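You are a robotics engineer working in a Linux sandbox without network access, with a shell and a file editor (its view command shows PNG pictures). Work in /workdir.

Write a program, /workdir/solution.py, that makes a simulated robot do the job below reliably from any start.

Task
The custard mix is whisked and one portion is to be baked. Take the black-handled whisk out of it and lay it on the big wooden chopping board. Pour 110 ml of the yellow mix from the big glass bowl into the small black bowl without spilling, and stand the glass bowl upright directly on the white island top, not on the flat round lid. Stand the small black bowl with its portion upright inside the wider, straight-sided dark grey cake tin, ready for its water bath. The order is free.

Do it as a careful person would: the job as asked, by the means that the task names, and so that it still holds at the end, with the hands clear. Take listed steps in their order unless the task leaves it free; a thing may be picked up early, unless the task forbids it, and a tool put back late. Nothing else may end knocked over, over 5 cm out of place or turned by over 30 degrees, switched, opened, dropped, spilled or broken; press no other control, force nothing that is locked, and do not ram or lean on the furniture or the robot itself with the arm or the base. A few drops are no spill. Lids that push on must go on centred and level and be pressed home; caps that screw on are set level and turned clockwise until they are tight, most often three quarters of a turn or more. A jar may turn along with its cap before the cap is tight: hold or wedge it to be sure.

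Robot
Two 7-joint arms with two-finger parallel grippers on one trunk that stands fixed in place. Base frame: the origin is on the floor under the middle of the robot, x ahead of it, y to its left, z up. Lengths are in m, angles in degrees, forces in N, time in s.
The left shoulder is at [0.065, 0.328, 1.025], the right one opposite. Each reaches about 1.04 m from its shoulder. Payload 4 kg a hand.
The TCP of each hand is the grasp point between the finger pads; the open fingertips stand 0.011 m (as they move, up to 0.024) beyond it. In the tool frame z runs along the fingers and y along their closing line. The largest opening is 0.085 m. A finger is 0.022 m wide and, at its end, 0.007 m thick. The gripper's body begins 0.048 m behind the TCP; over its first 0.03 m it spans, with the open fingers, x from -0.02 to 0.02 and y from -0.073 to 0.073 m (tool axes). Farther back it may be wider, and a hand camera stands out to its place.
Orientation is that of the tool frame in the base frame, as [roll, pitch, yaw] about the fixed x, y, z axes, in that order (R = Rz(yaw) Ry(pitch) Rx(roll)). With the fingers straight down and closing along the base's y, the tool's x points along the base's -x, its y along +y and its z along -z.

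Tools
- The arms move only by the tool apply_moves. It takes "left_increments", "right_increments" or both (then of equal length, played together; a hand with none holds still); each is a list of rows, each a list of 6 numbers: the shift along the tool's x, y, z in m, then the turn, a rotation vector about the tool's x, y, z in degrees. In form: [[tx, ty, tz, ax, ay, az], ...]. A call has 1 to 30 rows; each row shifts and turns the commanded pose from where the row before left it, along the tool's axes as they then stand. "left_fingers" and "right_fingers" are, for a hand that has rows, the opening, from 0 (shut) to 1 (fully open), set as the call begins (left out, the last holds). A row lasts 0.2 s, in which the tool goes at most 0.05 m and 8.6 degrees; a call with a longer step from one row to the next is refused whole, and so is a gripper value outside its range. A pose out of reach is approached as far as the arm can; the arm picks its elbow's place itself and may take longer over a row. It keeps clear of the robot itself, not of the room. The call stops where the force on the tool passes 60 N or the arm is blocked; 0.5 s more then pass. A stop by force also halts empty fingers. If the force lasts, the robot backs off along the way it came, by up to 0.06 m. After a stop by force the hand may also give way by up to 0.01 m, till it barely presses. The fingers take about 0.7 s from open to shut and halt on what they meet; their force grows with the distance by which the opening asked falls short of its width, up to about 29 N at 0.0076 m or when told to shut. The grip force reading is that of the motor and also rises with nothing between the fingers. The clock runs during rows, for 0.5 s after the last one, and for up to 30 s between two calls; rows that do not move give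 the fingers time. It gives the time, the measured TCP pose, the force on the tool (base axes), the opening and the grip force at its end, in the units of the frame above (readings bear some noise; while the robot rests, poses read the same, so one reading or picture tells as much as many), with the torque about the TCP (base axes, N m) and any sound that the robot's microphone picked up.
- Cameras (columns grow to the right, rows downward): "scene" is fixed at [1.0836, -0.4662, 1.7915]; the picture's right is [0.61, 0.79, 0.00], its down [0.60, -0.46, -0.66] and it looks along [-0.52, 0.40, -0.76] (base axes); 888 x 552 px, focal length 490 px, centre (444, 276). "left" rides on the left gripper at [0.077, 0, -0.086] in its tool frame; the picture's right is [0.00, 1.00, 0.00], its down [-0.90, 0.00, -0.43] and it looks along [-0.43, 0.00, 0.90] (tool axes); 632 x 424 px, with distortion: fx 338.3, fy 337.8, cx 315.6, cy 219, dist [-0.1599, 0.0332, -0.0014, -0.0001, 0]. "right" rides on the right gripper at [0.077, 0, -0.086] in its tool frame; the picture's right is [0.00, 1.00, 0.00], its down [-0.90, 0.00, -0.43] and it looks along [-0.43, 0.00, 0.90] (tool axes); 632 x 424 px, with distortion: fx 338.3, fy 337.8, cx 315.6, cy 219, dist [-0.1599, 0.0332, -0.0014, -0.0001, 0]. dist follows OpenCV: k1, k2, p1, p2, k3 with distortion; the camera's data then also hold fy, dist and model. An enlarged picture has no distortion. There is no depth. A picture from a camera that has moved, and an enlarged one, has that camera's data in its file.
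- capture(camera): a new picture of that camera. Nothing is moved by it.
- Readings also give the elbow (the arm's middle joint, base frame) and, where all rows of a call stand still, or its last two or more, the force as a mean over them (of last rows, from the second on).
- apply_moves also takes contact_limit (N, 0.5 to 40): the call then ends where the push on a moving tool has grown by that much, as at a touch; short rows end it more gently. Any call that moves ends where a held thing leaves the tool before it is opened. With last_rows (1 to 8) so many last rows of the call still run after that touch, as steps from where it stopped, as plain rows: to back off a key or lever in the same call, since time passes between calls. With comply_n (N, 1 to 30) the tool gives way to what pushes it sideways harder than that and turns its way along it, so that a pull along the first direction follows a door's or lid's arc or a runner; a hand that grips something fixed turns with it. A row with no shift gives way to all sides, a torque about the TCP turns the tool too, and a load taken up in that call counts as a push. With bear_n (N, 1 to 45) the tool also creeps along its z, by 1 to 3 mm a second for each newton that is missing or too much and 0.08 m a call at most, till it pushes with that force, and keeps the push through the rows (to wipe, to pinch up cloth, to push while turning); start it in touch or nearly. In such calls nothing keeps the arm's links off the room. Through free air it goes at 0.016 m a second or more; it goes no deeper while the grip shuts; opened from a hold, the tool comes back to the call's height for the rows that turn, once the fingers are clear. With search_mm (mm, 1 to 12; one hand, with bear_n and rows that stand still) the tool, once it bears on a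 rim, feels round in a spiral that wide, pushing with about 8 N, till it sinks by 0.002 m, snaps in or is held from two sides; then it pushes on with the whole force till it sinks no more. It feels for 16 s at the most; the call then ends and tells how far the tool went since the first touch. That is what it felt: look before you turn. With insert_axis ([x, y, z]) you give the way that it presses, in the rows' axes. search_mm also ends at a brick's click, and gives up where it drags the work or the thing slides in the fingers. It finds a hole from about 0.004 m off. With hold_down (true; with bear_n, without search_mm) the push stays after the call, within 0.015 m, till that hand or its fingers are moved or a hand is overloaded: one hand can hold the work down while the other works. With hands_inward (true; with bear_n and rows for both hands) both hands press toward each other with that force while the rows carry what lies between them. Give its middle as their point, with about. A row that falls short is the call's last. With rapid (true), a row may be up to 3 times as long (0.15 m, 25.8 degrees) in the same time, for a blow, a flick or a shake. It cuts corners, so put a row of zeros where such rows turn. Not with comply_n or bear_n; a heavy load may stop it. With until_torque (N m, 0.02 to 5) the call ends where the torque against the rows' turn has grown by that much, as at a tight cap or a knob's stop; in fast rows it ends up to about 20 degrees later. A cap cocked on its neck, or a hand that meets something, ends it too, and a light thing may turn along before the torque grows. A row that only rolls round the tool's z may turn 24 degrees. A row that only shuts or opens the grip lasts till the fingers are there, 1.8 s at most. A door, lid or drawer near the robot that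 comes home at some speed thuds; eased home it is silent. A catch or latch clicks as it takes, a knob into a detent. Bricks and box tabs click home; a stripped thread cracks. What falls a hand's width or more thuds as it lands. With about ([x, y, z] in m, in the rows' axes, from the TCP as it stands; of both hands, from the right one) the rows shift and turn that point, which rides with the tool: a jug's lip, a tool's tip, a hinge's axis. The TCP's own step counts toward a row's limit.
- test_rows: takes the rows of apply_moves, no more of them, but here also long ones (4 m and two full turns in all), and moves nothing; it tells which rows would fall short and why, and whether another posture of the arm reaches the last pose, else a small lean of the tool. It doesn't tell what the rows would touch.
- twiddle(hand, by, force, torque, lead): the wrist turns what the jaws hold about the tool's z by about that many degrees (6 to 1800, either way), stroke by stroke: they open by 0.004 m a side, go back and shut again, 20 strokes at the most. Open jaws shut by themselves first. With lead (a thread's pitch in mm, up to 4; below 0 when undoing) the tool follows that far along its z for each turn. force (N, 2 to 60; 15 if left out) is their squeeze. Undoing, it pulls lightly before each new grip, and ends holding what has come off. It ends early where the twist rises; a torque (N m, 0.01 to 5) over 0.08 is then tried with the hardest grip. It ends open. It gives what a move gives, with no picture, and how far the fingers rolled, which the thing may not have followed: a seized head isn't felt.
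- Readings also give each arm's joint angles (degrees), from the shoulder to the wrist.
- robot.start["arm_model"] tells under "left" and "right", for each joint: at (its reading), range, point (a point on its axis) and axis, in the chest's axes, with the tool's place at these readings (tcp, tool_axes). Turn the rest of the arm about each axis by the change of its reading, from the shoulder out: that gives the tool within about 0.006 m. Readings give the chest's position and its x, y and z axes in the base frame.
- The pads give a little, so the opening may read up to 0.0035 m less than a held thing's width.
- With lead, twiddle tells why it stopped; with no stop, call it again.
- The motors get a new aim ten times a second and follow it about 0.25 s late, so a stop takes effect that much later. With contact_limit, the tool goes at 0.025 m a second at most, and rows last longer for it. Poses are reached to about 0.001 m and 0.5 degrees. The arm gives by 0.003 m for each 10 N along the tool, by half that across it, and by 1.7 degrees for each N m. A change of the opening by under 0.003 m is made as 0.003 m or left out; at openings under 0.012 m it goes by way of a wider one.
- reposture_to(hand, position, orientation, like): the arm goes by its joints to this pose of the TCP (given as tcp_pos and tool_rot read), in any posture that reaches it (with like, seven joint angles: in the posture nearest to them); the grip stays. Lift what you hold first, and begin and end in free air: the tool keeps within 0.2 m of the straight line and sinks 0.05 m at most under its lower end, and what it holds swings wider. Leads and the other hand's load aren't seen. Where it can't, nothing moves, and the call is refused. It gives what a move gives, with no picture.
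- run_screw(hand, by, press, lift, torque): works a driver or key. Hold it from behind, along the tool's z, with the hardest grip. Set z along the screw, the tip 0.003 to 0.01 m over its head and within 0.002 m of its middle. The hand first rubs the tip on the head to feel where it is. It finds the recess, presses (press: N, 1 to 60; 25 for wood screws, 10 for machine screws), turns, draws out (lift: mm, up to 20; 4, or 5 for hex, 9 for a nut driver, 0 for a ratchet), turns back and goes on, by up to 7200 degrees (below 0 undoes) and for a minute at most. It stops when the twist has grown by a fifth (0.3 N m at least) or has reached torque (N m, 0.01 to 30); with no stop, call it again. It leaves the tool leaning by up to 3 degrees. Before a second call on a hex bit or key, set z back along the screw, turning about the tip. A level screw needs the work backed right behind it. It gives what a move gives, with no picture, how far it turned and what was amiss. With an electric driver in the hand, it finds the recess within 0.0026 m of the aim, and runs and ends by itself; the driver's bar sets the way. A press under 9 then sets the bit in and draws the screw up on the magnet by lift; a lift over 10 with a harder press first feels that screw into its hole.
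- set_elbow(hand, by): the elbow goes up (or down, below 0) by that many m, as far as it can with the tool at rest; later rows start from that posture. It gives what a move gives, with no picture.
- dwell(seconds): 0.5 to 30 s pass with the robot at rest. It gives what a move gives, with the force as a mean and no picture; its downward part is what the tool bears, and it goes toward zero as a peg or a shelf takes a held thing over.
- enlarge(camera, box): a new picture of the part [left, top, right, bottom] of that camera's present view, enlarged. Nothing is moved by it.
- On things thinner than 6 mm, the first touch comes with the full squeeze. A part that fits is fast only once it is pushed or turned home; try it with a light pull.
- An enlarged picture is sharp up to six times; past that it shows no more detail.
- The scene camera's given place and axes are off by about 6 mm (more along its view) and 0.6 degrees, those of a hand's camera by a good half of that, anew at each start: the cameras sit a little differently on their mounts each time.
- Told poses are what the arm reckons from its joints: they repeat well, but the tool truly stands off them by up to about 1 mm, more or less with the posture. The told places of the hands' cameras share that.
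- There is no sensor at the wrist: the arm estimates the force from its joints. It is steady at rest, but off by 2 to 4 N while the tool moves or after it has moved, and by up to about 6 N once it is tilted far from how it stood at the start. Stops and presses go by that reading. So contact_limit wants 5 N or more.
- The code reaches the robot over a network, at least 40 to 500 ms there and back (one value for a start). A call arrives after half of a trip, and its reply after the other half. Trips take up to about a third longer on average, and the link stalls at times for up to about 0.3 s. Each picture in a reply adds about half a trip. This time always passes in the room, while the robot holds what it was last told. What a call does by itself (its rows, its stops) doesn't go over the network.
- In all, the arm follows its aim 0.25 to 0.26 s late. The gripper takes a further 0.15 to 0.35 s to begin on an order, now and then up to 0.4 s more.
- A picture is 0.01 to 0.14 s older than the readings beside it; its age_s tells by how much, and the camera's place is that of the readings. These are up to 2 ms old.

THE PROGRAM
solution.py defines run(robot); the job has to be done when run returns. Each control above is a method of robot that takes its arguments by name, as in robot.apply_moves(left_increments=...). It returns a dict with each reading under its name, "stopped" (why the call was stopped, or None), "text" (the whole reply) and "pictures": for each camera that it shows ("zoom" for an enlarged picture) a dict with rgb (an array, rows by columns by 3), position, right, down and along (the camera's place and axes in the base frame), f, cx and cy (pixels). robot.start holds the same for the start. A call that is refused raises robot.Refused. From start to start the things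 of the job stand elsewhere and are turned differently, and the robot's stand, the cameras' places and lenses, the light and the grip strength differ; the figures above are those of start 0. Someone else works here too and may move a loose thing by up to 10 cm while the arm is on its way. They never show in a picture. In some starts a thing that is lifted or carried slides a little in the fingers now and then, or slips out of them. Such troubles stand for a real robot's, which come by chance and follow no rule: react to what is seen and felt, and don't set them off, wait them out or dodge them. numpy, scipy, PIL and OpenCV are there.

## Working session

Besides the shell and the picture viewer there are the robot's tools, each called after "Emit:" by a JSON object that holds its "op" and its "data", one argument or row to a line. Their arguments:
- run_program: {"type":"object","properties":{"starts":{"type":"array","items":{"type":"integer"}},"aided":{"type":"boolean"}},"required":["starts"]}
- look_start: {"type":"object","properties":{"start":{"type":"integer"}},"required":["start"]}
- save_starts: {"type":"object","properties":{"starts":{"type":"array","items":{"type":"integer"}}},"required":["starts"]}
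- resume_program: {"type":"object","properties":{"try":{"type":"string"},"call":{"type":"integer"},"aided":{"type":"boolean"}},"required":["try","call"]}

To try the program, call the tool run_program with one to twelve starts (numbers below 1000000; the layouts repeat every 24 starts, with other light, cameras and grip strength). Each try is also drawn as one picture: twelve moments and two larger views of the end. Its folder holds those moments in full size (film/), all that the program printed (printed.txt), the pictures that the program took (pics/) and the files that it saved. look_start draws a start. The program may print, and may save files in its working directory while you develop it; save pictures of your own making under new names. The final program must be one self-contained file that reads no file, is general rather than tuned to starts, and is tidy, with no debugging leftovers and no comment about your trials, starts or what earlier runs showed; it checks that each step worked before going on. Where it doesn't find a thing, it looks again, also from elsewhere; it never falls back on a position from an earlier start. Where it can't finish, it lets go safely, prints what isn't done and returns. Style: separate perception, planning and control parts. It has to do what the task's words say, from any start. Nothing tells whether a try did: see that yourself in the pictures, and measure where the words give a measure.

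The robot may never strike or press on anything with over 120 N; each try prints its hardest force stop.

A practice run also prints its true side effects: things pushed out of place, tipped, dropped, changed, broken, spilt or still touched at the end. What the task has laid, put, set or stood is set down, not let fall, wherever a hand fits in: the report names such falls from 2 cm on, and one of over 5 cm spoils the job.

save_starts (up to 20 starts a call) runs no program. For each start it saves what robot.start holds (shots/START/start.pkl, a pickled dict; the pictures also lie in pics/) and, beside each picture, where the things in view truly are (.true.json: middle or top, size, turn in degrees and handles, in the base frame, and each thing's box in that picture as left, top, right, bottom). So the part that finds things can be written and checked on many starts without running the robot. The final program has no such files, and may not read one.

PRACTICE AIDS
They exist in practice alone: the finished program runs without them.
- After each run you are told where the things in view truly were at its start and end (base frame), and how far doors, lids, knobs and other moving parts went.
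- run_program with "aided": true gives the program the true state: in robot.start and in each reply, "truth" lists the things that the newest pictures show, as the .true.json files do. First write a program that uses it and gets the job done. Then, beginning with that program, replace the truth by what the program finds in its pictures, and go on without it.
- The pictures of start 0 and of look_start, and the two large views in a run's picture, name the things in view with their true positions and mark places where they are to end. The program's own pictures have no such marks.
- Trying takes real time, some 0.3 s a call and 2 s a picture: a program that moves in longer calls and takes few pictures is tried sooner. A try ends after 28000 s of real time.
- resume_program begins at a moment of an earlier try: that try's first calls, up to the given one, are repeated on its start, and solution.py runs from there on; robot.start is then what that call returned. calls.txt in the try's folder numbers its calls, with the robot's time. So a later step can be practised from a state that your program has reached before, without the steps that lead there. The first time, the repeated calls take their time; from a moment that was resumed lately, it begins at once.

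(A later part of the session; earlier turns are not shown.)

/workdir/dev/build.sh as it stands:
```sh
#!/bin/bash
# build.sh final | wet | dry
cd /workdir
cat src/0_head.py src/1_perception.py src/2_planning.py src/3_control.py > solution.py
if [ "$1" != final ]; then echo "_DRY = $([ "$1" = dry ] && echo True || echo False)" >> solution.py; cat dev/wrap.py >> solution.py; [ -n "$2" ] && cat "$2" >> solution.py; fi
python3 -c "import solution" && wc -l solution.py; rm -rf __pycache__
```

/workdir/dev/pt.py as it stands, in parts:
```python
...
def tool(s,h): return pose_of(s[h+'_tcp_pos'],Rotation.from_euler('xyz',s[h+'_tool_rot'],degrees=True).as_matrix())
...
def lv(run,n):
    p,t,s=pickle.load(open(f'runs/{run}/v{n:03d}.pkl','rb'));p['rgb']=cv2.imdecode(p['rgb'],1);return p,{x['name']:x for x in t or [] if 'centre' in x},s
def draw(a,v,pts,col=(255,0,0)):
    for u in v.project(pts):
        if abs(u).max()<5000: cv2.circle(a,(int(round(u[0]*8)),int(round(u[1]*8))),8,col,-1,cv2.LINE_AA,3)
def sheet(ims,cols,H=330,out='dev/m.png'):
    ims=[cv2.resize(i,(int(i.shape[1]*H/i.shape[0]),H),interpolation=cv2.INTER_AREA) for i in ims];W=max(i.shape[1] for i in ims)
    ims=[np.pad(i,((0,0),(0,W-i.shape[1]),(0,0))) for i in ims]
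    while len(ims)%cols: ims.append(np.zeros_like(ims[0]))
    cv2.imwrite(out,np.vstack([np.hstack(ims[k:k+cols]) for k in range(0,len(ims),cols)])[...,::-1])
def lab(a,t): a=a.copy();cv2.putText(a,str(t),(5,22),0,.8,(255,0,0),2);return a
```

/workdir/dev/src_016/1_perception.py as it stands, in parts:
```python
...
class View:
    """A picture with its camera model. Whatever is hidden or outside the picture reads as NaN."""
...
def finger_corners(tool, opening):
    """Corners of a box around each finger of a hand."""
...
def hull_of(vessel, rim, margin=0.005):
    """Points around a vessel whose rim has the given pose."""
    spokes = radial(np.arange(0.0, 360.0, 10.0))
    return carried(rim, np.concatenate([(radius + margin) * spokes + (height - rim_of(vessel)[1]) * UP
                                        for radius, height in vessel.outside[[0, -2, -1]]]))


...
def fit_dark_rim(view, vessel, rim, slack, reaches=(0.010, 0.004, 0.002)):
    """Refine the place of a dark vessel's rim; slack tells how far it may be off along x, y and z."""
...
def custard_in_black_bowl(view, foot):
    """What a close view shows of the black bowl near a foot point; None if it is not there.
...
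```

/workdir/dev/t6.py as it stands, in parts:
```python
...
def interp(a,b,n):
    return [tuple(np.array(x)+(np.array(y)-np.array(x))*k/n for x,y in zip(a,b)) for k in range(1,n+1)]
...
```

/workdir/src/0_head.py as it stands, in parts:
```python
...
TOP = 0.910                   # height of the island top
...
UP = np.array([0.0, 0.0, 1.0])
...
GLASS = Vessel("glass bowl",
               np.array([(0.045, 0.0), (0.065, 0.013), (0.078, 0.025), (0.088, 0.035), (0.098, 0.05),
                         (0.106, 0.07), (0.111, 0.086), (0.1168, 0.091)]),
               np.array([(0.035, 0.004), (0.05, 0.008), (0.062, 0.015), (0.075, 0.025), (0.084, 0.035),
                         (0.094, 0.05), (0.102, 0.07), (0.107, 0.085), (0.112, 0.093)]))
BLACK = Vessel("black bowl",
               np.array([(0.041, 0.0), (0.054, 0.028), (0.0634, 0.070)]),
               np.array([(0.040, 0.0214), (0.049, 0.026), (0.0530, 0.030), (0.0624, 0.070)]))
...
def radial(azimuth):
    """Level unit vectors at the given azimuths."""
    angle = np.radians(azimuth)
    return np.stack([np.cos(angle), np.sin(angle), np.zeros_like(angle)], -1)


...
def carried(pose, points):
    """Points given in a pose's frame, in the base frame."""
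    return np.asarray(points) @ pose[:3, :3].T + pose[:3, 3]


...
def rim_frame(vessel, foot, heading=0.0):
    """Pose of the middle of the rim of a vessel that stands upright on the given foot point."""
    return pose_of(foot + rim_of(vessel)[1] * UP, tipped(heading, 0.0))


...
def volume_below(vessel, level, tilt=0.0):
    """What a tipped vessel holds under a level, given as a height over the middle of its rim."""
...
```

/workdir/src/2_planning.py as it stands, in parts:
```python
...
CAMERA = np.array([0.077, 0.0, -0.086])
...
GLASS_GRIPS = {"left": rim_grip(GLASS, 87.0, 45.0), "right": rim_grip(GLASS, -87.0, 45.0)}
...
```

View /workdir/runs/017_start7/film.png

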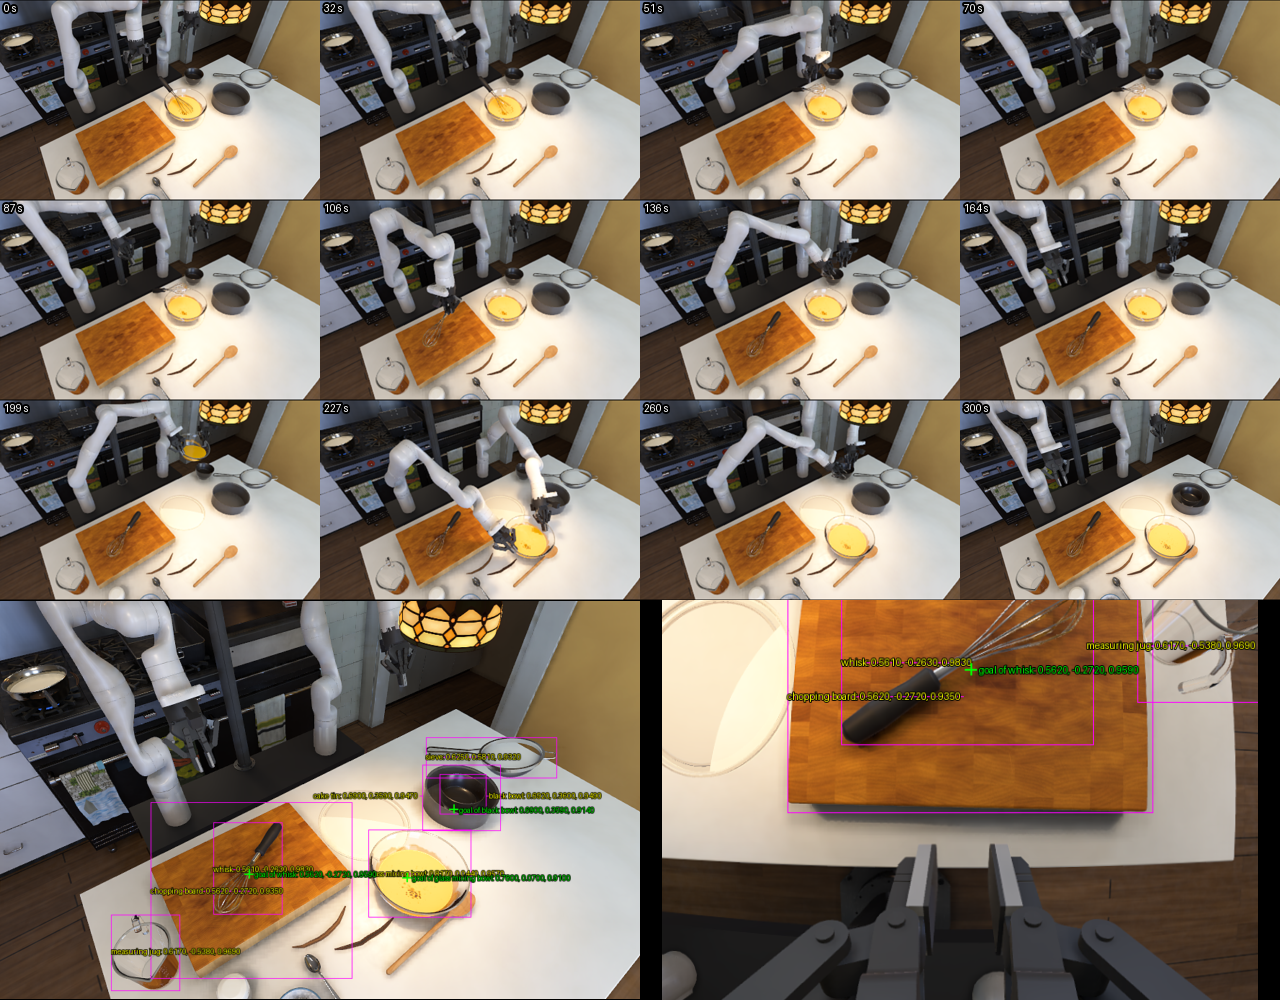

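```bash
cd /workdir; for s in 0 1 2 7; do echo == $s; grep -E "RESULT|pouring_heading|TRUTH (black|cake)|sink|find_whisk" runs/017_start$s/log.txt | sed 's/^ *//' | cut -c1-130; done
```

```text
== 0
TRUTH black bowl [0.466, 0.264, 0.945] 0
TRUTH cake tin_top [0.74, 0.31, 0.914]
TRUTH cake tin [0.74, 0.31, 0.947] 0
find_whisk -> ([0.498 0.013 1.041], [ 0.861  0.168 -0.481]) [0.67s]
RESULT fake drop at call 14
RESULT after ([0.567, 0.027, 0.998], 28, [[0.488, 0.013, 1.039]])
find_whisk -> ([0.492 0.014 1.039], [ 0.863  0.164 -0.478]) [0.67s]
find_whisk -> ([ 0.562 -0.244  0.979], [ 0.546 -0.835  0.068]) [0.51s]
RESULT fake unreachable at call 39
pouring_heading -> None [0.21s]
pouring_heading -> 0.000 [0.01s]
TRUTH black bowl [0.468, 0.264, 0.945] 0
TRUTH black bowl [0.469, 0.265, 1.044] 0
TRUTH black bowl [0.541, 0.289, 1.044] 0
TRUTH black bowl [0.54, 0.289, 1.024] 0
TRUTH black bowl [0.542, 0.29, 0.945] 0
sink -> 0.000 [0.02s]
pouring_heading -> 0.000 [0.01s]
sink -> 0.004 [0.02s]
sink -> -0.005 [0.02s]
pouring_heading -> 0.000 [0.01s]
sink -> 0.003 [0.02s]
TRUTH black bowl [0.545, 0.29, 0.946] 0
TRUTH black bowl [0.546, 0.291, 1.044] 0
TRUTH black bowl [0.746, 0.31, 1.043] 1
TRUTH black bowl [0.747, 0.31, 1.027] 1
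TRUTH black bowl [0.747, 0.309, 0.952] 3
sink -> 0.002 [0.03s]
TRUTH black bowl [0.745, 0.311, 0.949] 0
TRUTH cake tin_top [0.74, 0.308, 0.914]
TRUTH cake tin [0.74, 0.308, 0.947] 0
== 1
TRUTH black bowl [0.409, 0.253, 0.945] 0
TRUTH cake tin_top [0.69, 0.31, 0.914]
TRUTH cake tin [0.69, 0.31, 0.947] 0
find_whisk -> ([0.448 0.015 1.041], [ 0.865  0.166 -0.474]) [0.68s]
RESULT fake drop at call 14
RESULT after ([0.447, 0.012, 0.997], 33, [[0.372, 0.003, 0.947]])
find_whisk -> None [0.69s]
find_whisk -> None [0.51s]
find_whisk -> ([0.373 0.004 0.952], [0.82  0.122 0.559]) [0.49s]
find_whisk -> ([ 0.501 -0.238  0.98 ], [ 0.494 -0.863  0.11 ]) [0.51s]
RESULT fake shift black at call 48
TRUTH black bowl [0.41, 0.255, 0.945] 0
TRUTH black bowl [0.411, 0.254, 1.042] 4
TRUTH black bowl [0.406, 0.356, 1.036] 4
TRUTH black bowl [0.406, 0.356, 1.016] 4
TRUTH black bowl [0.406, 0.356, 0.947] 3
sink -> 0.011 [0.02s]
TRUTH black bowl [0.407, 0.357, 0.945] 0
pouring_heading -> 15.000 [0.01s]
pouring_heading -> 15.000 [0.01s]
sink -> -0.003 [0.03s]
TRUTH black bowl [0.407, 0.357, 0.946] 0
TRUTH black bowl [0.408, 0.357, 1.044] 1
TRUTH black bowl [0.691, 0.31, 1.044] 1
TRUTH black bowl [0.691, 0.31, 1.029] 1
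TRUTH black bowl [0.691, 0.311, 0.95] 0
sink -> 0.002 [0.03s]
TRUTH black bowl [0.692, 0.306, 0.949] 0
TRUTH cake tin_top [0.691, 0.305, 0.914]
TRUTH cake tin [0.691, 0.305, 0.947] 0
TRUTH black bowl [0.692, 0.305, 0.949] 0
== 2
TRUTH black bowl [0.445, 0.319, 0.945] 0
TRUTH cake tin_top [0.69, 0.36, 0.914]
TRUTH cake tin [0.69, 0.36, 0.947] 0
find_whisk -> ([0.45  0.066 1.039], [ 0.858  0.162 -0.488]) [0.42s]
RESULT fake drop at call 14
RESULT after ([0.548, 0.077, 0.999], 26, [[0.463, 0.064, 1.027]])
find_whisk -> ([0.468 0.067 1.024], [ 0.942  0.137 -0.307]) [0.73s]
find_whisk -> ([0.467 0.071 1.026], [ 0.927  0.124 -0.353]) [0.70s]
find_whisk -> ([ 0.51  -0.192  0.974], [ 0.526 -0.846  0.094]) [0.47s]
RESULT fake shift black at call 49
TRUTH black bowl [0.448, 0.322, 0.945] 0
TRUTH black bowl [0.449, 0.322, 1.045] 0
TRUTH black bowl [0.5, 0.407, 1.044] 0
TRUTH black bowl [0.499, 0.407, 1.024] 0
TRUTH black bowl [0.501, 0.409, 0.946] 0
sink -> 0.001 [0.02s]
TRUTH black bowl [0.503, 0.408, 0.945] 0
pouring_heading -> 0.000 [0.01s]
pouring_heading -> 0.000 [0.01s]
sink -> 0.001 [0.02s]
TRUTH black bowl [0.51, 0.409, 0.945] 0
TRUTH black bowl [0.509, 0.41, 1.043] 1
TRUTH black bowl [0.698, 0.361, 1.043] 1
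TRUTH black bowl [0.699, 0.36, 1.026] 1
TRUTH black bowl [0.699, 0.36, 0.95] 1
sink -> 0.003 [0.03s]
TRUTH black bowl [0.7, 0.354, 0.949] 0
TRUTH cake tin_top [0.692, 0.353, 0.914]
TRUTH cake tin [0.692, 0.353, 0.947] 0
== 7
TRUTH black bowl [0.417, 0.322, 0.945] 0
TRUTH cake tin_top [0.69, 0.36, 0.914]
TRUTH cake tin [0.69, 0.36, 0.947] 0
find_whisk -> ([0.447 0.061 1.044], [ 0.867  0.17  -0.47 ]) [0.70s]
RESULT fake drop at call 14
RESULT after ([0.45, 0.075, 0.998], 48, [[0.376, 0.06, 0.948]])
find_whisk -> None [0.71s]
find_whisk -> None [0.43s]
find_whisk -> None [0.47s]
find_whisk -> ([0.377 0.059 0.954], [0.778 0.165 0.606]) [0.49s]
find_whisk -> ([0.387 0.057 0.955], [0.769 0.202 0.606]) [0.44s]
find_whisk -> ([ 0.509 -0.189  0.98 ], [ 0.515 -0.853  0.077]) [0.47s]
RESULT fake shift black at call 60
TRUTH black bowl [0.42, 0.322, 0.946] 1
TRUTH black bowl [0.418, 0.321, 1.041] 1
TRUTH black bowl [0.418, 0.418, 1.041] 1
TRUTH black bowl [0.418, 0.418, 1.021] 1
TRUTH black bowl [0.418, 0.418, 0.945] 0
sink -> 0.005 [0.02s]
TRUTH black bowl [0.419, 0.421, 0.945] 0
pouring_heading -> 0.000 [0.01s]
pouring_heading -> 0.000 [0.02s]
sink -> -0.003 [0.02s]
TRUTH black bowl [0.421, 0.42, 0.945] 0
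TRUTH black bowl [0.422, 0.421, 1.044] 1
TRUTH black bowl [0.692, 0.357, 1.043] 1
TRUTH black bowl [0.692, 0.357, 1.028] 1
TRUTH black bowl [0.693, 0.356, 0.951] 2
sink -> 0.004 [0.03s]
TRUTH black bowl [0.692, 0.36, 0.949] 0
TRUTH cake tin_top [0.69, 0.359, 0.914]
TRUTH cake tin [0.69, 0.359, 0.947] 0
```

```bash
cd /workdir; dev/build.sh wet
```

```text
1714 solution.py
```

Emit:
{"op": "run_program", "data": {
  "starts": [48,49,50,51,52,53,54,55,56,57,58,59],
  "aided": true
}}

```text
start 48: the program ran to its end; ended at 212 s after 142 calls; force stops 0; side effects: none; picture: runs/018_start48/film.png
truly, at the start (base frame, m): whisk middle [0.572, 0.028, 0.999], turned 11.0 degrees; big chopping board top [0.612, -0.322, 0.959], turned 90.0 degrees; glass mixing bowl middle [0.647, 0.038, 0.96], turned 90.0 degrees; black bowl middle [0.466, 0.264, 0.945], turned -165.0 degrees; island top [0.83, 0.02, 0.91], turned 90.0 degrees; cake tin top [0.74, 0.31, 0.914], turned 90.0 degrees; bowl lid middle [0.632, 0.036, 0.915], turned 90.0 degrees; chopping board middle [0.612, -0.322, 0.935], turned 89.0 degrees
truly, at the end (base frame, m): whisk middle [0.598, -0.309, 0.983], turned -56.0 degrees; big chopping board top [0.612, -0.322, 0.959], turned 90.0 degrees; glass mixing bowl middle [0.873, 0.014, 0.957], turned 90.0 degrees; black bowl middle [0.747, 0.313, 0.949], turned -170.0 degrees; cake tin top [0.74, 0.309, 0.914], turned 90.0 degrees; chopping board middle [0.612, -0.322, 0.935], turned 89.0 degrees; sieve middle [0.675, 0.531, 0.932], turned -153.0 degrees; cake tin middle [0.74, 0.309, 0.947], turned 90.0 degrees
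truly, parts that move: kitchen timer dial turns from 0 (shut) to 355 (open) degrees: 0 at the start, 0 to 0 on the way, 0 at the end
RESULT poured 116.1 fill 601.7474805391812 heading 0.0 tilt 26.5 trip 0.07 looks 35

start 49: the program ran to its end; ended at 223 s after 130 calls; force stops 0; side effects: none; picture: runs/018_start49/film.png
truly, at the start (base frame, m): whisk middle [0.522, 0.028, 0.999], turned 11.0 degrees; big chopping board top [0.562, -0.322, 0.959], turned 90.0 degrees; glass mixing bowl middle [0.597, 0.038, 0.96], turned 90.0 degrees; black bowl middle [0.409, 0.253, 0.945], turned 170.0 degrees; island top [0.78, 0.02, 0.91], turned 90.0 degrees; cake tin top [0.69, 0.31, 0.914], turned 90.0 degrees; bowl lid middle [0.582, 0.036, 0.915], turned 90.0 degrees; chopping board middle [0.562, -0.322, 0.935], turned 89.0 degrees; sieve middle [0.625, 0.531, 0.932], turned -153.0 degrees; cake tin middle [0.69, 0.31, 0.947], turned 90.0 degrees
truly, at the end (base frame, m): whisk middle [0.559, -0.321, 0.983], turned -59.0 degrees; big chopping board top [0.562, -0.322, 0.959], turned 90.0 degrees; glass mixing bowl middle [0.813, -0.016, 0.957], turned 90.0 degrees; black bowl middle [0.696, 0.306, 0.949], turned 173.0 degrees; island top [0.78, 0.02, 0.91], turned 90.0 degrees; cake tin top [0.691, 0.305, 0.914], turned 90.0 degrees; chopping board middle [0.562, -0.322, 0.935], turned 89.0 degrees; sieve middle [0.625, 0.531, 0.932], turned -153.0 degrees; cake tin middle [0.691, 0.305, 0.947], turned 90.0 degrees
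truly, parts that move: kitchen timer dial turns from 0 (shut) to 355 (open) degrees: 0 at the start, 0 to 0 on the way, 0 at the end
RESULT poured 106.4 fill 579.3570255630069 heading 0.0 tilt 27.6 trip 0.17 looks 24

start 50: the program ran to its end; ended at 233 s after 130 calls; force stops 0; side effects: none; picture: runs/018_start50/film.png
truly, at the start (base frame, m): whisk middle [0.522, 0.078, 0.999], turned 11.0 degrees; big chopping board top [0.562, -0.272, 0.959], turned 90.0 degrees; glass mixing bowl middle [0.597, 0.088, 0.96], turned 90.0 degrees; black bowl middle [0.445, 0.319, 0.945], turned -98.0 degrees; island top [0.78, 0.07, 0.91], turned 90.0 degrees; cake tin top [0.69, 0.36, 0.914], turned 90.0 degrees; bowl lid middle [0.582, 0.086, 0.915], turned 90.0 degrees; chopping board middle [0.562, -0.272, 0.935], turned 89.0 degrees; sieve middle [0.625, 0.581, 0.932], turned -153.0 degrees; cake tin middle [0.69, 0.36, 0.947], turned 90.0 degrees
truly, at the end (base frame, m): whisk middle [0.562, -0.277, 0.983], turned -59.0 degrees; big chopping board top [0.562, -0.272, 0.959], turned 90.0 degrees; glass mixing bowl middle [0.816, 0.04, 0.957], turned 89.0 degrees; black bowl middle [0.687, 0.361, 0.949], turned -111.0 degrees; island top [0.78, 0.07, 0.91], turned 90.0 degrees; cake tin top [0.69, 0.359, 0.914], turned 90.0 degrees; chopping board middle [0.562, -0.272, 0.935], turned 89.0 degrees; sieve middle [0.625, 0.581, 0.932], turned -153.0 degrees; cake tin middle [0.69, 0.359, 0.947], turned 90.0 degrees; measuring jug middle [0.617, -0.538, 0.969], turned -5.0 degrees
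truly, parts that move: kitchen timer dial turns from 0 (shut) to 355 (open) degrees: 0 at the start, 0 to 0 on the way, 0 at the end
RESULT poured 116.1 fill 527.3205971135385 heading 0.0 tilt 29.8 trip 0.22 looks 25

start 51: the program ran to its end; ended at 205 s after 141 calls; force stops 0; side effects: none; picture: runs/018_start51/film.png
truly, at the start (base frame, m): whisk middle [0.472, -0.022, 0.999], turned 11.0 degrees; big chopping board top [0.512, -0.372, 0.959], turned 90.0 degrees; glass mixing bowl middle [0.547, -0.012, 0.96], turned 90.0 degrees; black bowl middle [0.372, 0.205, 0.945], turned -174.0 degrees; island top [0.73, -0.03, 0.91], turned 90.0 degrees; cake tin top [0.64, 0.26, 0.914], turned 90.0 degrees; bowl lid middle [0.532, -0.014, 0.915], turned 90.0 degrees; sieve middle [0.575, 0.482, 0.932], turned -153.0 degrees; cake tin middle [0.64, 0.26, 0.947], turned 90.0 degrees; chopping board middle [0.512, -0.372, 0.935], turned 89.0 degrees
truly, at the end (base frame, m): whisk middle [0.505, -0.37, 0.983], turned -55.0 degrees; big chopping board top [0.512, -0.372, 0.959], turned 90.0 degrees; glass mixing bowl middle [0.766, -0.057, 0.957], turned 90.0 degrees; black bowl middle [0.648, 0.26, 0.949], turned 172.0 degrees; island top [0.73, -0.03, 0.91], turned 90.0 degrees; cake tin top [0.64, 0.26, 0.914], turned 90.0 degrees; sieve middle [0.575, 0.482, 0.932], turned -153.0 degrees; chopping board middle [0.512, -0.372, 0.935], turned 89.0 degrees; cake tin middle [0.64, 0.26, 0.947], turned 90.0 degrees; bowl lid middle [0.532, -0.014, 0.915], turned 90.0 degrees
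truly, parts that move: kitchen timer dial turns from 0 (shut) to 355 (open) degrees: 0 at the start, 0 to 0 on the way, 0 at the end
RESULT poured 109.7 fill 507.60197977621795 heading 0.0 tilt 29.3 trip 0.09 looks 35

start 52: the program ran to its end; ended at 281 s after 168 calls; force stops 0; side effects: none; picture: runs/018_start52/film.png
truly, at the start (base frame, m): whisk middle [0.572, 0.028, 0.999], turned 11.0 degrees; big chopping board top [0.612, -0.322, 0.959], turned 90.0 degrees; glass mixing bowl middle [0.647, 0.038, 0.96], turned 90.0 degrees; black bowl middle [0.469, 0.247, 0.945], turned -176.0 degrees; island top [0.83, 0.02, 0.91], turned 90.0 degrees; cake tin top [0.74, 0.31, 0.914], turned 90.0 degrees; bowl lid middle [0.632, 0.036, 0.915], turned 90.0 degrees; chopping board middle [0.612, -0.322, 0.935], turned 89.0 degrees
truly, at the end (base frame, m): whisk middle [0.609, -0.317, 0.983], turned -55.0 degrees; big chopping board top [0.612, -0.322, 0.959], turned 90.0 degrees; glass mixing bowl middle [0.868, -0.009, 0.957], turned 90.0 degrees; black bowl middle [0.752, 0.308, 0.949], turned 180.0 degrees; island top [0.83, 0.02, 0.91], turned 90.0 degrees; cake tin top [0.74, 0.31, 0.914], turned 90.0 degrees; chopping board middle [0.612, -0.322, 0.935], turned 89.0 degrees; sieve middle [0.675, 0.531, 0.932], turned -153.0 degrees; cake tin middle [0.74, 0.31, 0.947], turned 90.0 degrees
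truly, parts that move: kitchen timer dial turns from 0 (shut) to 355 (open) degrees: 0 at the start, 0 to 0 on the way, 0 at the end
RESULT poured 108.7 fill 473.27378078767725 heading 0.0 tilt 30.9 trip 0.12 looks 28

start 53: the program ran to its end; ended at 211 s after 145 calls; force stops 0; side effects: none; picture: runs/018_start53/film.png
truly, at the start (base frame, m): whisk middle [0.522, -0.022, 0.999], turned 11.0 degrees; big chopping board top [0.562, -0.372, 0.959], turned 90.0 degrees; glass mixing bowl middle [0.597, -0.012, 0.96], turned 90.0 degrees; black bowl middle [0.399, 0.203, 0.945], turned 91.0 degrees; island top [0.78, -0.03, 0.91], turned 90.0 degrees; cake tin top [0.69, 0.26, 0.914], turned 90.0 degrees; bowl lid middle [0.582, -0.014, 0.915], turned 90.0 degrees; chopping board middle [0.562, -0.372, 0.935], turned 89.0 degrees
truly, at the end (base frame, m): whisk middle [0.555, -0.372, 0.983], turned -56.0 degrees; big chopping board top [0.562, -0.372, 0.959], turned 90.0 degrees; glass mixing bowl middle [0.819, -0.061, 0.957], turned 90.0 degrees; black bowl middle [0.697, 0.259, 0.949], turned 86.0 degrees; island top [0.78, -0.03, 0.91], turned 90.0 degrees; cake tin top [0.69, 0.26, 0.914], turned 90.0 degrees; chopping board middle [0.562, -0.372, 0.935], turned 89.0 degrees; sieve middle [0.625, 0.481, 0.932], turned -153.0 degrees; cake tin middle [0.69, 0.26, 0.947], turned 90.0 degrees; bowl lid middle [0.582, -0.014, 0.915], turned 90.0 degrees
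truly, parts that move: kitchen timer dial turns from 0 (shut) to 355 (open) degrees: 0 at the start, 0 to 0 on the way, 0 at the end
RESULT poured 106.8 fill 496.2435882623872 heading 0.0 tilt 30.1 trip 0.09 looks 38

start 54: the program ran to its end; ended at 212 s after 130 calls; force stops 0; side effects: none; picture: runs/018_start54/film.png
truly, at the start (base frame, m): whisk middle [0.472, 0.028, 0.999], turned 11.0 degrees; big chopping board top [0.512, -0.322, 0.959], turned 90.0 degrees; glass mixing bowl middle [0.547, 0.038, 0.96], turned 90.0 degrees; black bowl middle [0.348, 0.252, 0.945], turned 93.0 degrees; island top [0.73, 0.02, 0.91], turned 90.0 degrees; cake tin top [0.64, 0.31, 0.914], turned 90.0 degrees; bowl lid middle [0.532, 0.036, 0.915], turned 90.0 degrees; chopping board middle [0.512, -0.322, 0.935], turned 89.0 degrees; cake tin middle [0.64, 0.31, 0.947], turned 90.0 degrees; spent vanilla pod middle [0.724, -0.251, 0.912], turned 94.0 degrees
truly, at the end (base frame, m): whisk middle [0.509, -0.323, 0.983], turned -58.0 degrees; big chopping board top [0.512, -0.322, 0.959], turned 90.0 degrees; glass mixing bowl middle [0.763, -0.014, 0.957], turned 90.0 degrees; black bowl middle [0.646, 0.307, 0.949], turned 78.0 degrees; island top [0.73, 0.02, 0.91], turned 90.0 degrees; cake tin top [0.64, 0.31, 0.914], turned 90.0 degrees; chopping board middle [0.512, -0.322, 0.935], turned 89.0 degrees; sieve middle [0.575, 0.531, 0.932], turned -153.0 degrees; cake tin middle [0.64, 0.31, 0.947], turned 90.0 degrees; bowl lid middle [0.532, 0.036, 0.915], turned 90.0 degrees; measuring jug middle [0.567, -0.588, 0.969], turned -5.0 degrees; spent vanilla pod middle [0.724, -0.251, 0.912], turned 94.0 degrees
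truly, parts that move: kitchen timer dial turns from 0 (shut) to 355 (open) degrees: 0 at the start, 0 to 0 on the way, 0 at the end
RESULT poured 104.8 fill 564.5984916400756 heading 30.0 tilt 28.0 trip 0.10 looks 22

start 55: the program ran to its end; ended at 222 s after 135 calls; force stops 0; side effects: none; picture: runs/018_start55/film.png
truly, at the start (base frame, m): whisk middle [0.522, 0.078, 0.999], turned 11.0 degrees; big chopping board top [0.562, -0.272, 0.959], turned 90.0 degrees; glass mixing bowl middle [0.597, 0.088, 0.96], turned 90.0 degrees; black bowl middle [0.417, 0.322, 0.945], turned 102.0 degrees; island top [0.78, 0.07, 0.91], turned 90.0 degrees; cake tin top [0.69, 0.36, 0.914], turned 90.0 degrees; bowl lid middle [0.582, 0.086, 0.915], turned 90.0 degrees; chopping board middle [0.562, -0.272, 0.935], turned 89.0 degrees
truly, at the end (base frame, m): whisk middle [0.552, -0.273, 0.983], turned -59.0 degrees; big chopping board top [0.562, -0.272, 0.959], turned 90.0 degrees; glass mixing bowl middle [0.818, 0.038, 0.957], turned 89.0 degrees; black bowl middle [0.7, 0.362, 0.949], turned 101.0 degrees; island top [0.78, 0.07, 0.91], turned 90.0 degrees; cake tin top [0.69, 0.359, 0.914], turned 90.0 degrees; chopping board middle [0.562, -0.272, 0.935], turned 89.0 degrees; sieve middle [0.625, 0.581, 0.932], turned -153.0 degrees; cake tin middle [0.69, 0.359, 0.947], turned 90.0 degrees; measuring jug middle [0.617, -0.538, 0.969], turned -5.0 degrees
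truly, parts that move: kitchen timer dial turns from 0 (shut) to 355 (open) degrees: 0 at the start, 0 to 0 on the way, 0 at the end
RESULT poured 116.1 fill 478.38454061837854 heading 0.0 tilt 31.3 trip 0.14 looks 28

start 56: the program ran to its end; ended at 220 s after 150 calls; force stops 0; side effects: none; picture: runs/018_start56/film.png
truly, at the start (base frame, m): whisk middle [0.472, 0.028, 0.999], turned 11.0 degrees; big chopping board top [0.512, -0.322, 0.959], turned 90.0 degrees; glass mixing bowl middle [0.547, 0.038, 0.96], turned 90.0 degrees; black bowl middle [0.417, 0.262, 0.945], turned 167.0 degrees; island top [0.73, 0.02, 0.91], turned 90.0 degrees; cake tin top [0.64, 0.31, 0.914], turned 90.0 degrees; bowl lid middle [0.532, 0.036, 0.915], turned 90.0 degrees; sieve middle [0.575, 0.531, 0.932], turned -153.0 degrees; cake tin middle [0.64, 0.31, 0.947], turned 90.0 degrees; chopping board middle [0.512, -0.322, 0.935], turned 89.0 degrees
truly, at the end (base frame, m): whisk middle [0.504, -0.32, 0.983], turned -58.0 degrees; big chopping board top [0.512, -0.322, 0.959], turned 90.0 degrees; glass mixing bowl middle [0.771, -0.01, 0.957], turned 91.0 degrees; black bowl middle [0.644, 0.308, 0.949], turned 159.0 degrees; island top [0.73, 0.02, 0.91], turned 90.0 degrees; cake tin top [0.64, 0.31, 0.914], turned 90.0 degrees; chopping board middle [0.512, -0.322, 0.935], turned 89.0 degrees; sieve middle [0.575, 0.531, 0.932], turned -153.0 degrees; cake tin middle [0.64, 0.31, 0.947], turned 90.0 degrees; bowl lid middle [0.532, 0.036, 0.915], turned 90.0 degrees; measuring jug middle [0.567, -0.588, 0.969], turned -5.0 degrees; spent vanilla pod middle [0.724, -0.251, 0.912], turned 94.0 degrees
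truly, parts that move: kitchen timer dial turns from 0 (shut) to 355 (open) degrees: 0 at the start, 0 to 0 on the way, 0 at the end
RESULT poured 111.7 fill 558.2256003105223 heading 0.0 tilt 28.6 trip 0.09 looks 38

start 57: the program ran to its end; ended at 214 s after 144 calls; force stops 0; side effects: none; picture: runs/018_start57/film.png
truly, at the start (base frame, m): whisk middle [0.572, 0.028, 0.999], turned 11.0 degrees; big chopping board top [0.612, -0.322, 0.959], turned 90.0 degrees; glass mixing bowl middle [0.647, 0.038, 0.96], turned 90.0 degrees; black bowl middle [0.486, 0.27, 0.945], turned 90.0 degrees; island top [0.83, 0.02, 0.91], turned 90.0 degrees; cake tin top [0.74, 0.31, 0.914], turned 90.0 degrees; bowl lid middle [0.632, 0.036, 0.915], turned 90.0 degrees; chopping board middle [0.612, -0.322, 0.935], turned 89.0 degrees
truly, at the end (base frame, m): whisk middle [0.604, -0.322, 0.983], turned -56.0 degrees; big chopping board top [0.612, -0.322, 0.959], turned 90.0 degrees; glass mixing bowl middle [0.867, -0.024, 0.957], turned 91.0 degrees; black bowl middle [0.753, 0.305, 0.949], turned 101.0 degrees; island top [0.83, 0.02, 0.91], turned 90.0 degrees; cake tin top [0.741, 0.305, 0.914], turned 90.0 degrees; chopping board middle [0.612, -0.322, 0.935], turned 89.0 degrees; sieve middle [0.675, 0.531, 0.932], turned -153.0 degrees; cake tin middle [0.741, 0.305, 0.947], turned 90.0 degrees
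truly, parts that move: kitchen timer dial turns from 0 (shut) to 355 (open) degrees: 0 at the start, 0 to 0 on the way, 0 at the end
RESULT poured 107.7 fill 648.6844196661276 heading 0.0 tilt 25.4 trip 0.07 looks 37

start 58: the program ran to its end; ended at 238 s after 121 calls; force stops 0; side effects: none; picture: runs/018_start58/film.png
truly, at the start (base frame, m): whisk middle [0.572, 0.028, 0.999], turned 11.0 degrees; big chopping board top [0.612, -0.322, 0.959], turned 90.0 degrees; glass mixing bowl middle [0.647, 0.038, 0.96], turned 90.0 degrees; black bowl middle [0.527, 0.268, 0.945], turned 168.0 degrees; island top [0.83, 0.02, 0.91], turned 90.0 degrees; cake tin top [0.74, 0.31, 0.914], turned 90.0 degrees; bowl lid middle [0.632, 0.036, 0.915], turned 90.0 degrees; chopping board middle [0.612, -0.322, 0.935], turned 89.0 degrees
truly, at the end (base frame, m): whisk middle [0.617, -0.32, 0.983], turned -55.0 degrees; big chopping board top [0.612, -0.322, 0.959], turned 90.0 degrees; glass mixing bowl middle [0.872, -0.01, 0.957], turned 89.0 degrees; black bowl middle [0.748, 0.306, 0.949], turned 165.0 degrees; island top [0.83, 0.02, 0.91], turned 90.0 degrees; cake tin top [0.74, 0.31, 0.914], turned 90.0 degrees; chopping board middle [0.612, -0.322, 0.935], turned 89.0 degrees; sieve middle [0.675, 0.532, 0.932], turned -153.0 degrees; cake tin middle [0.74, 0.31, 0.947], turned 90.0 degrees
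truly, parts that move: kitchen timer dial turns from 0 (shut) to 355 (open) degrees: 0 at the start, 0 to 0 on the way, 0 at the end
RESULT poured 108.7 fill 528.3301176179453 heading 0.0 tilt 29.0 trip 0.32 looks 19

start 59: the program ran to its end; ended at 270 s after 129 calls; force stops 0; side effects: none; picture: runs/018_start59/film.png
truly, at the start (base frame, m): whisk middle [0.522, 0.028, 0.999], turned 11.0 degrees; big chopping board top [0.562, -0.322, 0.959], turned 90.0 degrees; glass mixing bowl middle [0.597, 0.038, 0.96], turned 90.0 degrees; black bowl middle [0.407, 0.255, 0.945], turned 173.0 degrees; island top [0.78, 0.02, 0.91], turned 90.0 degrees; cake tin top [0.69, 0.31, 0.914], turned 90.0 degrees; bowl lid middle [0.582, 0.036, 0.915], turned 90.0 degrees; chopping board middle [0.562, -0.322, 0.935], turned 89.0 degrees; cake tin middle [0.69, 0.31, 0.947], turned 90.0 degrees; sieve middle [0.625, 0.531, 0.932], turned -153.0 degrees
truly, at the end (base frame, m): whisk middle [0.552, -0.317, 0.983], turned -55.0 degrees; big chopping board top [0.562, -0.322, 0.959], turned 90.0 degrees; glass mixing bowl middle [0.82, -0.005, 0.957], turned 91.0 degrees; black bowl middle [0.695, 0.309, 0.949], turned 171.0 degrees; island top [0.78, 0.02, 0.91], turned 90.0 degrees; cake tin top [0.69, 0.307, 0.914], turned 90.0 degrees; chopping board middle [0.562, -0.322, 0.935], turned 89.0 degrees; sieve middle [0.625, 0.531, 0.932], turned -153.0 degrees; cake tin middle [0.69, 0.307, 0.947], turned 90.0 degrees
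truly, parts that move: kitchen timer dial turns from 0 (shut) to 355 (open) degrees: 0 at the start, 0 to 0 on the way, 0 at the end
RESULT poured 114.2 fill 466.9540917217791 heading 0.0 tilt 31.1 trip 0.43 looks 23
```

```bash
cd /workdir; for s in $(seq 48 59); do echo -n "$s: "; grep -E "FLOW (saw|tipped)" runs/018_start$s/log.txt | tail -9 | awk '{if($2=="saw") printf "%s ", $4; else printf "[%s] ", $5}'; grep "poured ->" runs/018_start$s/log.txt | tail -1 | awk '{printf "exp %s ", $3}'; grep SUNK runs/018_start$s/log.txt | awk '{printf "%.0f ", $2*1000}'; echo; done; for s in 52 59; do grep -E "RESULT|STOP|find_whisk|handle_is|sink|lies_on|SUNK|portion_in" runs/018_start$s/log.txt | sed 's/J\[[^]]*\]//g; s/^ *//' | cut -c1-170; echo; done
```

```text
48: 94.01 97.65 94.01 99.48 97.65 103.15 [26.52] 125.43 116.09 exp 109.185 2 1 2 1 3 
49: [32.55] 94.01 95.82 94.01 95.82 97.65 [27.55] 104.99 106.82 exp 106.415 5 0 2 11 12 
50: 95.82 92.18 95.82 94.01 [34.77] 104.99 [29.77] 116.09 116.09 exp 115.205 3 3 3 4 7 
51: [34.34] 97.65 94.01 99.48 99.48 104.99 [29.34] 108.68 114.24 exp 109.748 2 3 2 7 7 
52: [35.86] 97.65 75.93 97.65 101.3 103.15 [30.86] 108.68 108.68 exp 108.605 28 21 5 6 6 8 10 
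53: 97.65 101.3 95.82 99.48 103.15 106.82 [30.15] 106.82 106.82 exp 107.352 6 4 4 1 2 
54: 84.93 84.93 88.56 94.01 95.82 94.01 [28.03] 104.99 94.01 exp 104.779 2 1 1 2 2 
55: 88.56 86.73 94.01 95.82 [36.26] 95.82 [31.26] 116.09 117.95 exp 113.655 4 2 2 6 10 
56: [30.15] 104.99 [32.15] 104.99 [33.61] 108.68 [28.61] 110.52 112.37 exp 111.741 3 2 1 11 12 
57: 94.01 95.82 97.65 101.3 101.3 103.15 [25.39] 110.52 106.82 exp 107.674 5 2 2 2 4 
58: 83.14 84.93 95.82 92.18 97.65 99.48 [28.97] 110.52 108.68 exp 107.997 3 1 0 1 2 
59: [33.11] 101.3 [35.11] 103.15 [36.12] 108.68 [31.12] 114.24 114.24 exp 112.962 2 1 1 2 3 
find_whisk -> ([0.502 0.013 1.043], [ 0.862  0.167 -0.479]) [0.68s]
lies_on -> False [0.00s]
handle_is_at -> True [0.02s]
19   54.4 apply_ r n14 [0.5727, -0.2622, 0.9864] F[-1, 2, 1] w0.0257  ["stopped in row 11 (right hand): the force on the tool changed by as much as was asked; the command
find_whisk -> ([ 0.56  -0.246  0.978], [ 0.568 -0.817  0.099]) [0.52s]
lies_on -> True [0.00s]
SUNK 0.0279
44   94.9 apply_ l n23 [0.6586, 0.153, 1.0241] F[1, 4, -2] w0.0050  r n23 [0.6531, -0.0697, 0.9931] F[-3, 0, -7] w0.0069  ["stopped in row 16 (left hand): the force on th
sink -> 0.007 [0.01s]
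SUNK 0.0212
61  129.2 apply_ l n23 [0.6575, 0.1501, 1.0154] F[0, 5, -3] w0.0059  r n23 [0.6574, -0.0766, 1.0033] F[0, -2, -6] w0.0053  ["stopped in row 16 (left hand): the force on t
sink -> 0.006 [0.02s]
SUNK 0.0051
SUNK 0.0061
SUNK 0.0065
RESULT poured 108.7 fill 473.27378078767725 heading 0.0 tilt 30.9 trip 0.12 looks 28
SUNK 0.0075
SUNK 0.0102
138  215.7 apply_ l n23 [0.8742, 0.1005, 0.9933] F[-1, 3, 1] w0.0073  r n23 [0.8768, -0.116, 0.9929] F[-2, -1, -2] w0.0063  ["stopped in row 20 (right hand): the force on
sink -> -0.002 [0.02s]
160  261.8 apply_ l n30 [0.7535, 0.3721, 0.9917] F[2, -1, 2] w0.0050  r n30 [0.7732, 0.2562, 0.9877] F[-4, 0, -3] w0.0079  ["stopped in row 21 (left hand): the force on t
sink -> 0.010 [0.04s]
portion_in_tin -> True [0.12s]

find_whisk -> ([0.448 0.01  1.037], [ 0.861  0.168 -0.481]) [0.62s]
lies_on -> False [0.00s]
handle_is_at -> True [0.02s]
19   64.4 apply_ r n14 [0.5139, -0.2615, 0.9859] F[-1, 2, 2] w0.0265  ["stopped in row 12 (right hand): the force on the tool changed by as much as was asked; the command
find_whisk -> ([ 0.496 -0.249  0.976], [ 0.585 -0.809  0.057]) [0.40s]
lies_on -> True [0.00s]
SUNK 0.0021
SUNK 0.0007
SUNK 0.0010
RESULT poured 114.2 fill 466.9540917217791 heading 0.0 tilt 31.1 trip 0.43 looks 23
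SUNK 0.0022
SUNK 0.0029
100  195.6 apply_ l n23 [0.8252, 0.1024, 0.9883] F[4, 0, -11] w0.0076  r n23 [0.824, -0.11, 0.9862] F[-4, 3, -1] w0.0087  ["stopped in row 18 (left hand): the force on th
sink -> -0.000 [0.04s]
122  252.6 apply_ l n30 [0.6984, 0.3667, 0.9828] F[-1, 0, -1] w0.0028  r n30 [0.721, 0.2557, 0.9844] F[-2, 5, 1] w0.0069  ["stopped in row 26 (right hand): the force on t
sink -> 0.002 [0.04s]
portion_in_tin -> True [0.09s]
```

```bash
cd /workdir; cat dev/pt.py dev/sh2.py; for s in 48 54; do grep -E "enlarge|custard_in_black|fit_dark_rim|dwell|TRUTH black" runs/018_start$s/log.txt | grep -B7 -A7 dwell | cut -c1-150; done
```

```text
import pickle,json,time,sys,glob
exec(open('src/0_head.py').read());exec(open('src/1_perception.py').read())
np.set_printoptions(suppress=True,precision=1,linewidth=170)
def tool(s,h): return pose_of(s[h+'_tcp_pos'],Rotation.from_euler('xyz',s[h+'_tool_rot'],degrees=True).as_matrix())
def hv(p,s,h): return View(p,finger_corners(tool(s,h),s[h+'_grip_width']))
def err(a,b): return 'none' if a is None else str(((np.array(a)[:2]-np.array(b)[:2])*1e3).round().astype(int))
def lv(run,n):
    p,t,s=pickle.load(open(f'runs/{run}/v{n:03d}.pkl','rb'));p['rgb']=cv2.imdecode(p['rgb'],1);return p,{x['name']:x for x in t or [] if 'centre' in x},s
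def draw(a,v,pts,col=(255,0,0)):
    for u in v.project(pts):
        if abs(u).max()<5000: cv2.circle(a,(int(round(u[0]*8)),int(round(u[1]*8))),8,col,-1,cv2.LINE_AA,3)
def sheet(ims,cols,H=330,out='dev/m.png'):
    ims=[cv2.resize(i,(int(i.shape[1]*H/i.shape[0]),H),interpolation=cv2.INTER_AREA) for i in ims];W=max(i.shape[1] for i in ims)
    ims=[np.pad(i,((0,0),(0,W-i.shape[1]),(0,0))) for i in ims]
    while len(ims)%cols: ims.append(np.zeros_like(ims[0]))
    cv2.imwrite(out,np.vstack([np.hstack(ims[k:k+cols]) for k in range(0,len(ims),cols)])[...,::-1])
def lab(a,t): a=a.copy();cv2.putText(a,str(t),(5,22),0,.8,(255,0,0),2);return a
exec(open('dev/pt.py').read())
sheet([lab(lv(a.split(':')[0],int(a.split(':')[1]))[0]['rgb'],a[4:]) for a in sys.argv[3:]],int(sys.argv[1]),int(sys.argv[2]))
      custard_in_black_bowl -> ([0.463 0.267 0.91 ], 99.483) [0.06s]
 93        enlarge left [312, 0, 525, 183] 
      fit_dark_rim black bowl -> (P[0.466 0.266 0.98 ] r[0. 0. 0.], 0.184) [0.03s]
      custard_in_black_bowl -> ([0.466 0.266 0.91 ], 97.652) [0.07s]
 94        enlarge right [97, 0, 305, 186] 
      fit_dark_rim black bowl -> (P[0.463 0.267 0.979] r[0. 0. 0.], 0.284) [0.02s]
      custard_in_black_bowl -> ([0.463 0.267 0.91 ], 103.155) [0.05s]
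 96  123.1 dwell  
 97        enlarge left [307, 0, 511, 189] 
      fit_dark_rim black bowl -> (P[0.465 0.266 0.98 ] r[0. 0. 0.], 0.233) [0.04s]
      custard_in_black_bowl -> ([0.465 0.266 0.91 ], 125.434) [0.07s]
 98        enlarge right [112, 0, 313, 191] 
      fit_dark_rim black bowl -> (P[0.464 0.267 0.979] r[0. 0. 0.], 0.368) [0.03s]
      custard_in_black_bowl -> ([0.464 0.267 0.91 ], 116.085) [0.07s]
      fit_dark_rim cake tin -> (P[0.742 0.312 0.984] r[0. 0. 0.], 0.719) [0.01s]
      custard_in_black_bowl -> ([0.344 0.251 0.91 ], 94.006) [0.07s]
 81        enlarge right [100, 0, 313, 186] 
      fit_dark_rim black bowl -> (P[0.344 0.25  0.981] r[0. 0. 0.], 0.253) [0.03s]
      custard_in_black_bowl -> ([0.344 0.25  0.91 ], 95.815) [0.07s]
 82        enlarge left [323, 0, 536, 188] 
      fit_dark_rim black bowl -> (P[0.344 0.251 0.985] r[0. 0. 0.], 0.273) [0.04s]
      custard_in_black_bowl -> ([0.344 0.251 0.91 ], 94.006) [0.07s]
 84  120.7 dwell  
 85        enlarge right [113, 0, 319, 192] 
      fit_dark_rim black bowl -> (P[0.344 0.25  0.98 ] r[0. 0. 0.], 0.333) [0.03s]
      custard_in_black_bowl -> ([0.344 0.25  0.91 ], 104.988) [0.06s]
 86        enlarge left [317, 0, 522, 194] 
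      fit_dark_rim black bowl -> (P[0.344 0.251 0.985] r[0. 0. 0.], 0.341) [0.06s]
      custard_in_black_bowl -> ([0.344 0.251 0.91 ], 94.006) [0.09s]
      fit_dark_rim cake tin -> (P[0.639 0.308 0.984] r[0. 0. 0.], 0.592) [0.03s]
```

```bash
cd /workdir; cat > dev/t63.py <<'E'
exec(open('dev/pt.py').read());exec(open('src/2_planning.py').read())
ims=[]
for a in sys.argv[1:]:
    run,n=a.split(':');p,T,s=lv(run,int(n));hand='left' if np.linalg.norm(np.array(p['position'])-carried(tool(s,'left'),CAMERA))<.02 else 'right'
    rim=tool(s,'left')@np.linalg.inv(GLASS_GRIPS['left'])
    v=View(p,[*finger_corners(tool(s,hand),s[hand+'_grip_width']),hull_of(GLASS,rim)])
    foot=np.append(T['black bowl']['centre'][:2],TOP)
    r,ag=fit_dark_rim(v,BLACK,rim_frame(BLACK,foot),(.02,.02,.001));sg=custard_in_black_bowl(v,foot);print(a,hand,(r[:3,3]*1e3).round(1),foot*1e3,ag,sg.volume)
    im=p['rgb'].copy();draw(im,v,carried(r,.0622*radial(np.arange(0,360,6.))))
    hs=np.linspace(-.05,-.02,100);h=np.interp(sg.volume,[volume_below(BLACK,x) for x in hs],hs)
    draw(im,v,carried(r,np.interp(h+.07,BLACK.inside[:,1],BLACK.inside[:,0])*radial(np.arange(0,360,6.))+h*UP),(0,0,255))
    ims.append(lab(im,a[4:]))
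sheet(ims,2,600)
E
python3 dev/t63.py 018_start48:97 018_start48:98 018_start54:86 018_start54:85
```

```text
018_start48:97 left [468.  267.6 989.2] [466. 264. 910.] 0.2413793103448276 112.37355257954846
018_start48:98 right [464.2 266.7 977.4] [466. 264. 910.] 0.367816091954023 116.08540455416247
018_start54:86 left [345.  253.  979.7] [348. 252. 910.] 0.32558139534883723 94.00608254526826
018_start54:85 right [343.5 247.5 987.7] [348. 252. 910.] 0.3372093023255814 106.82299829334887
```

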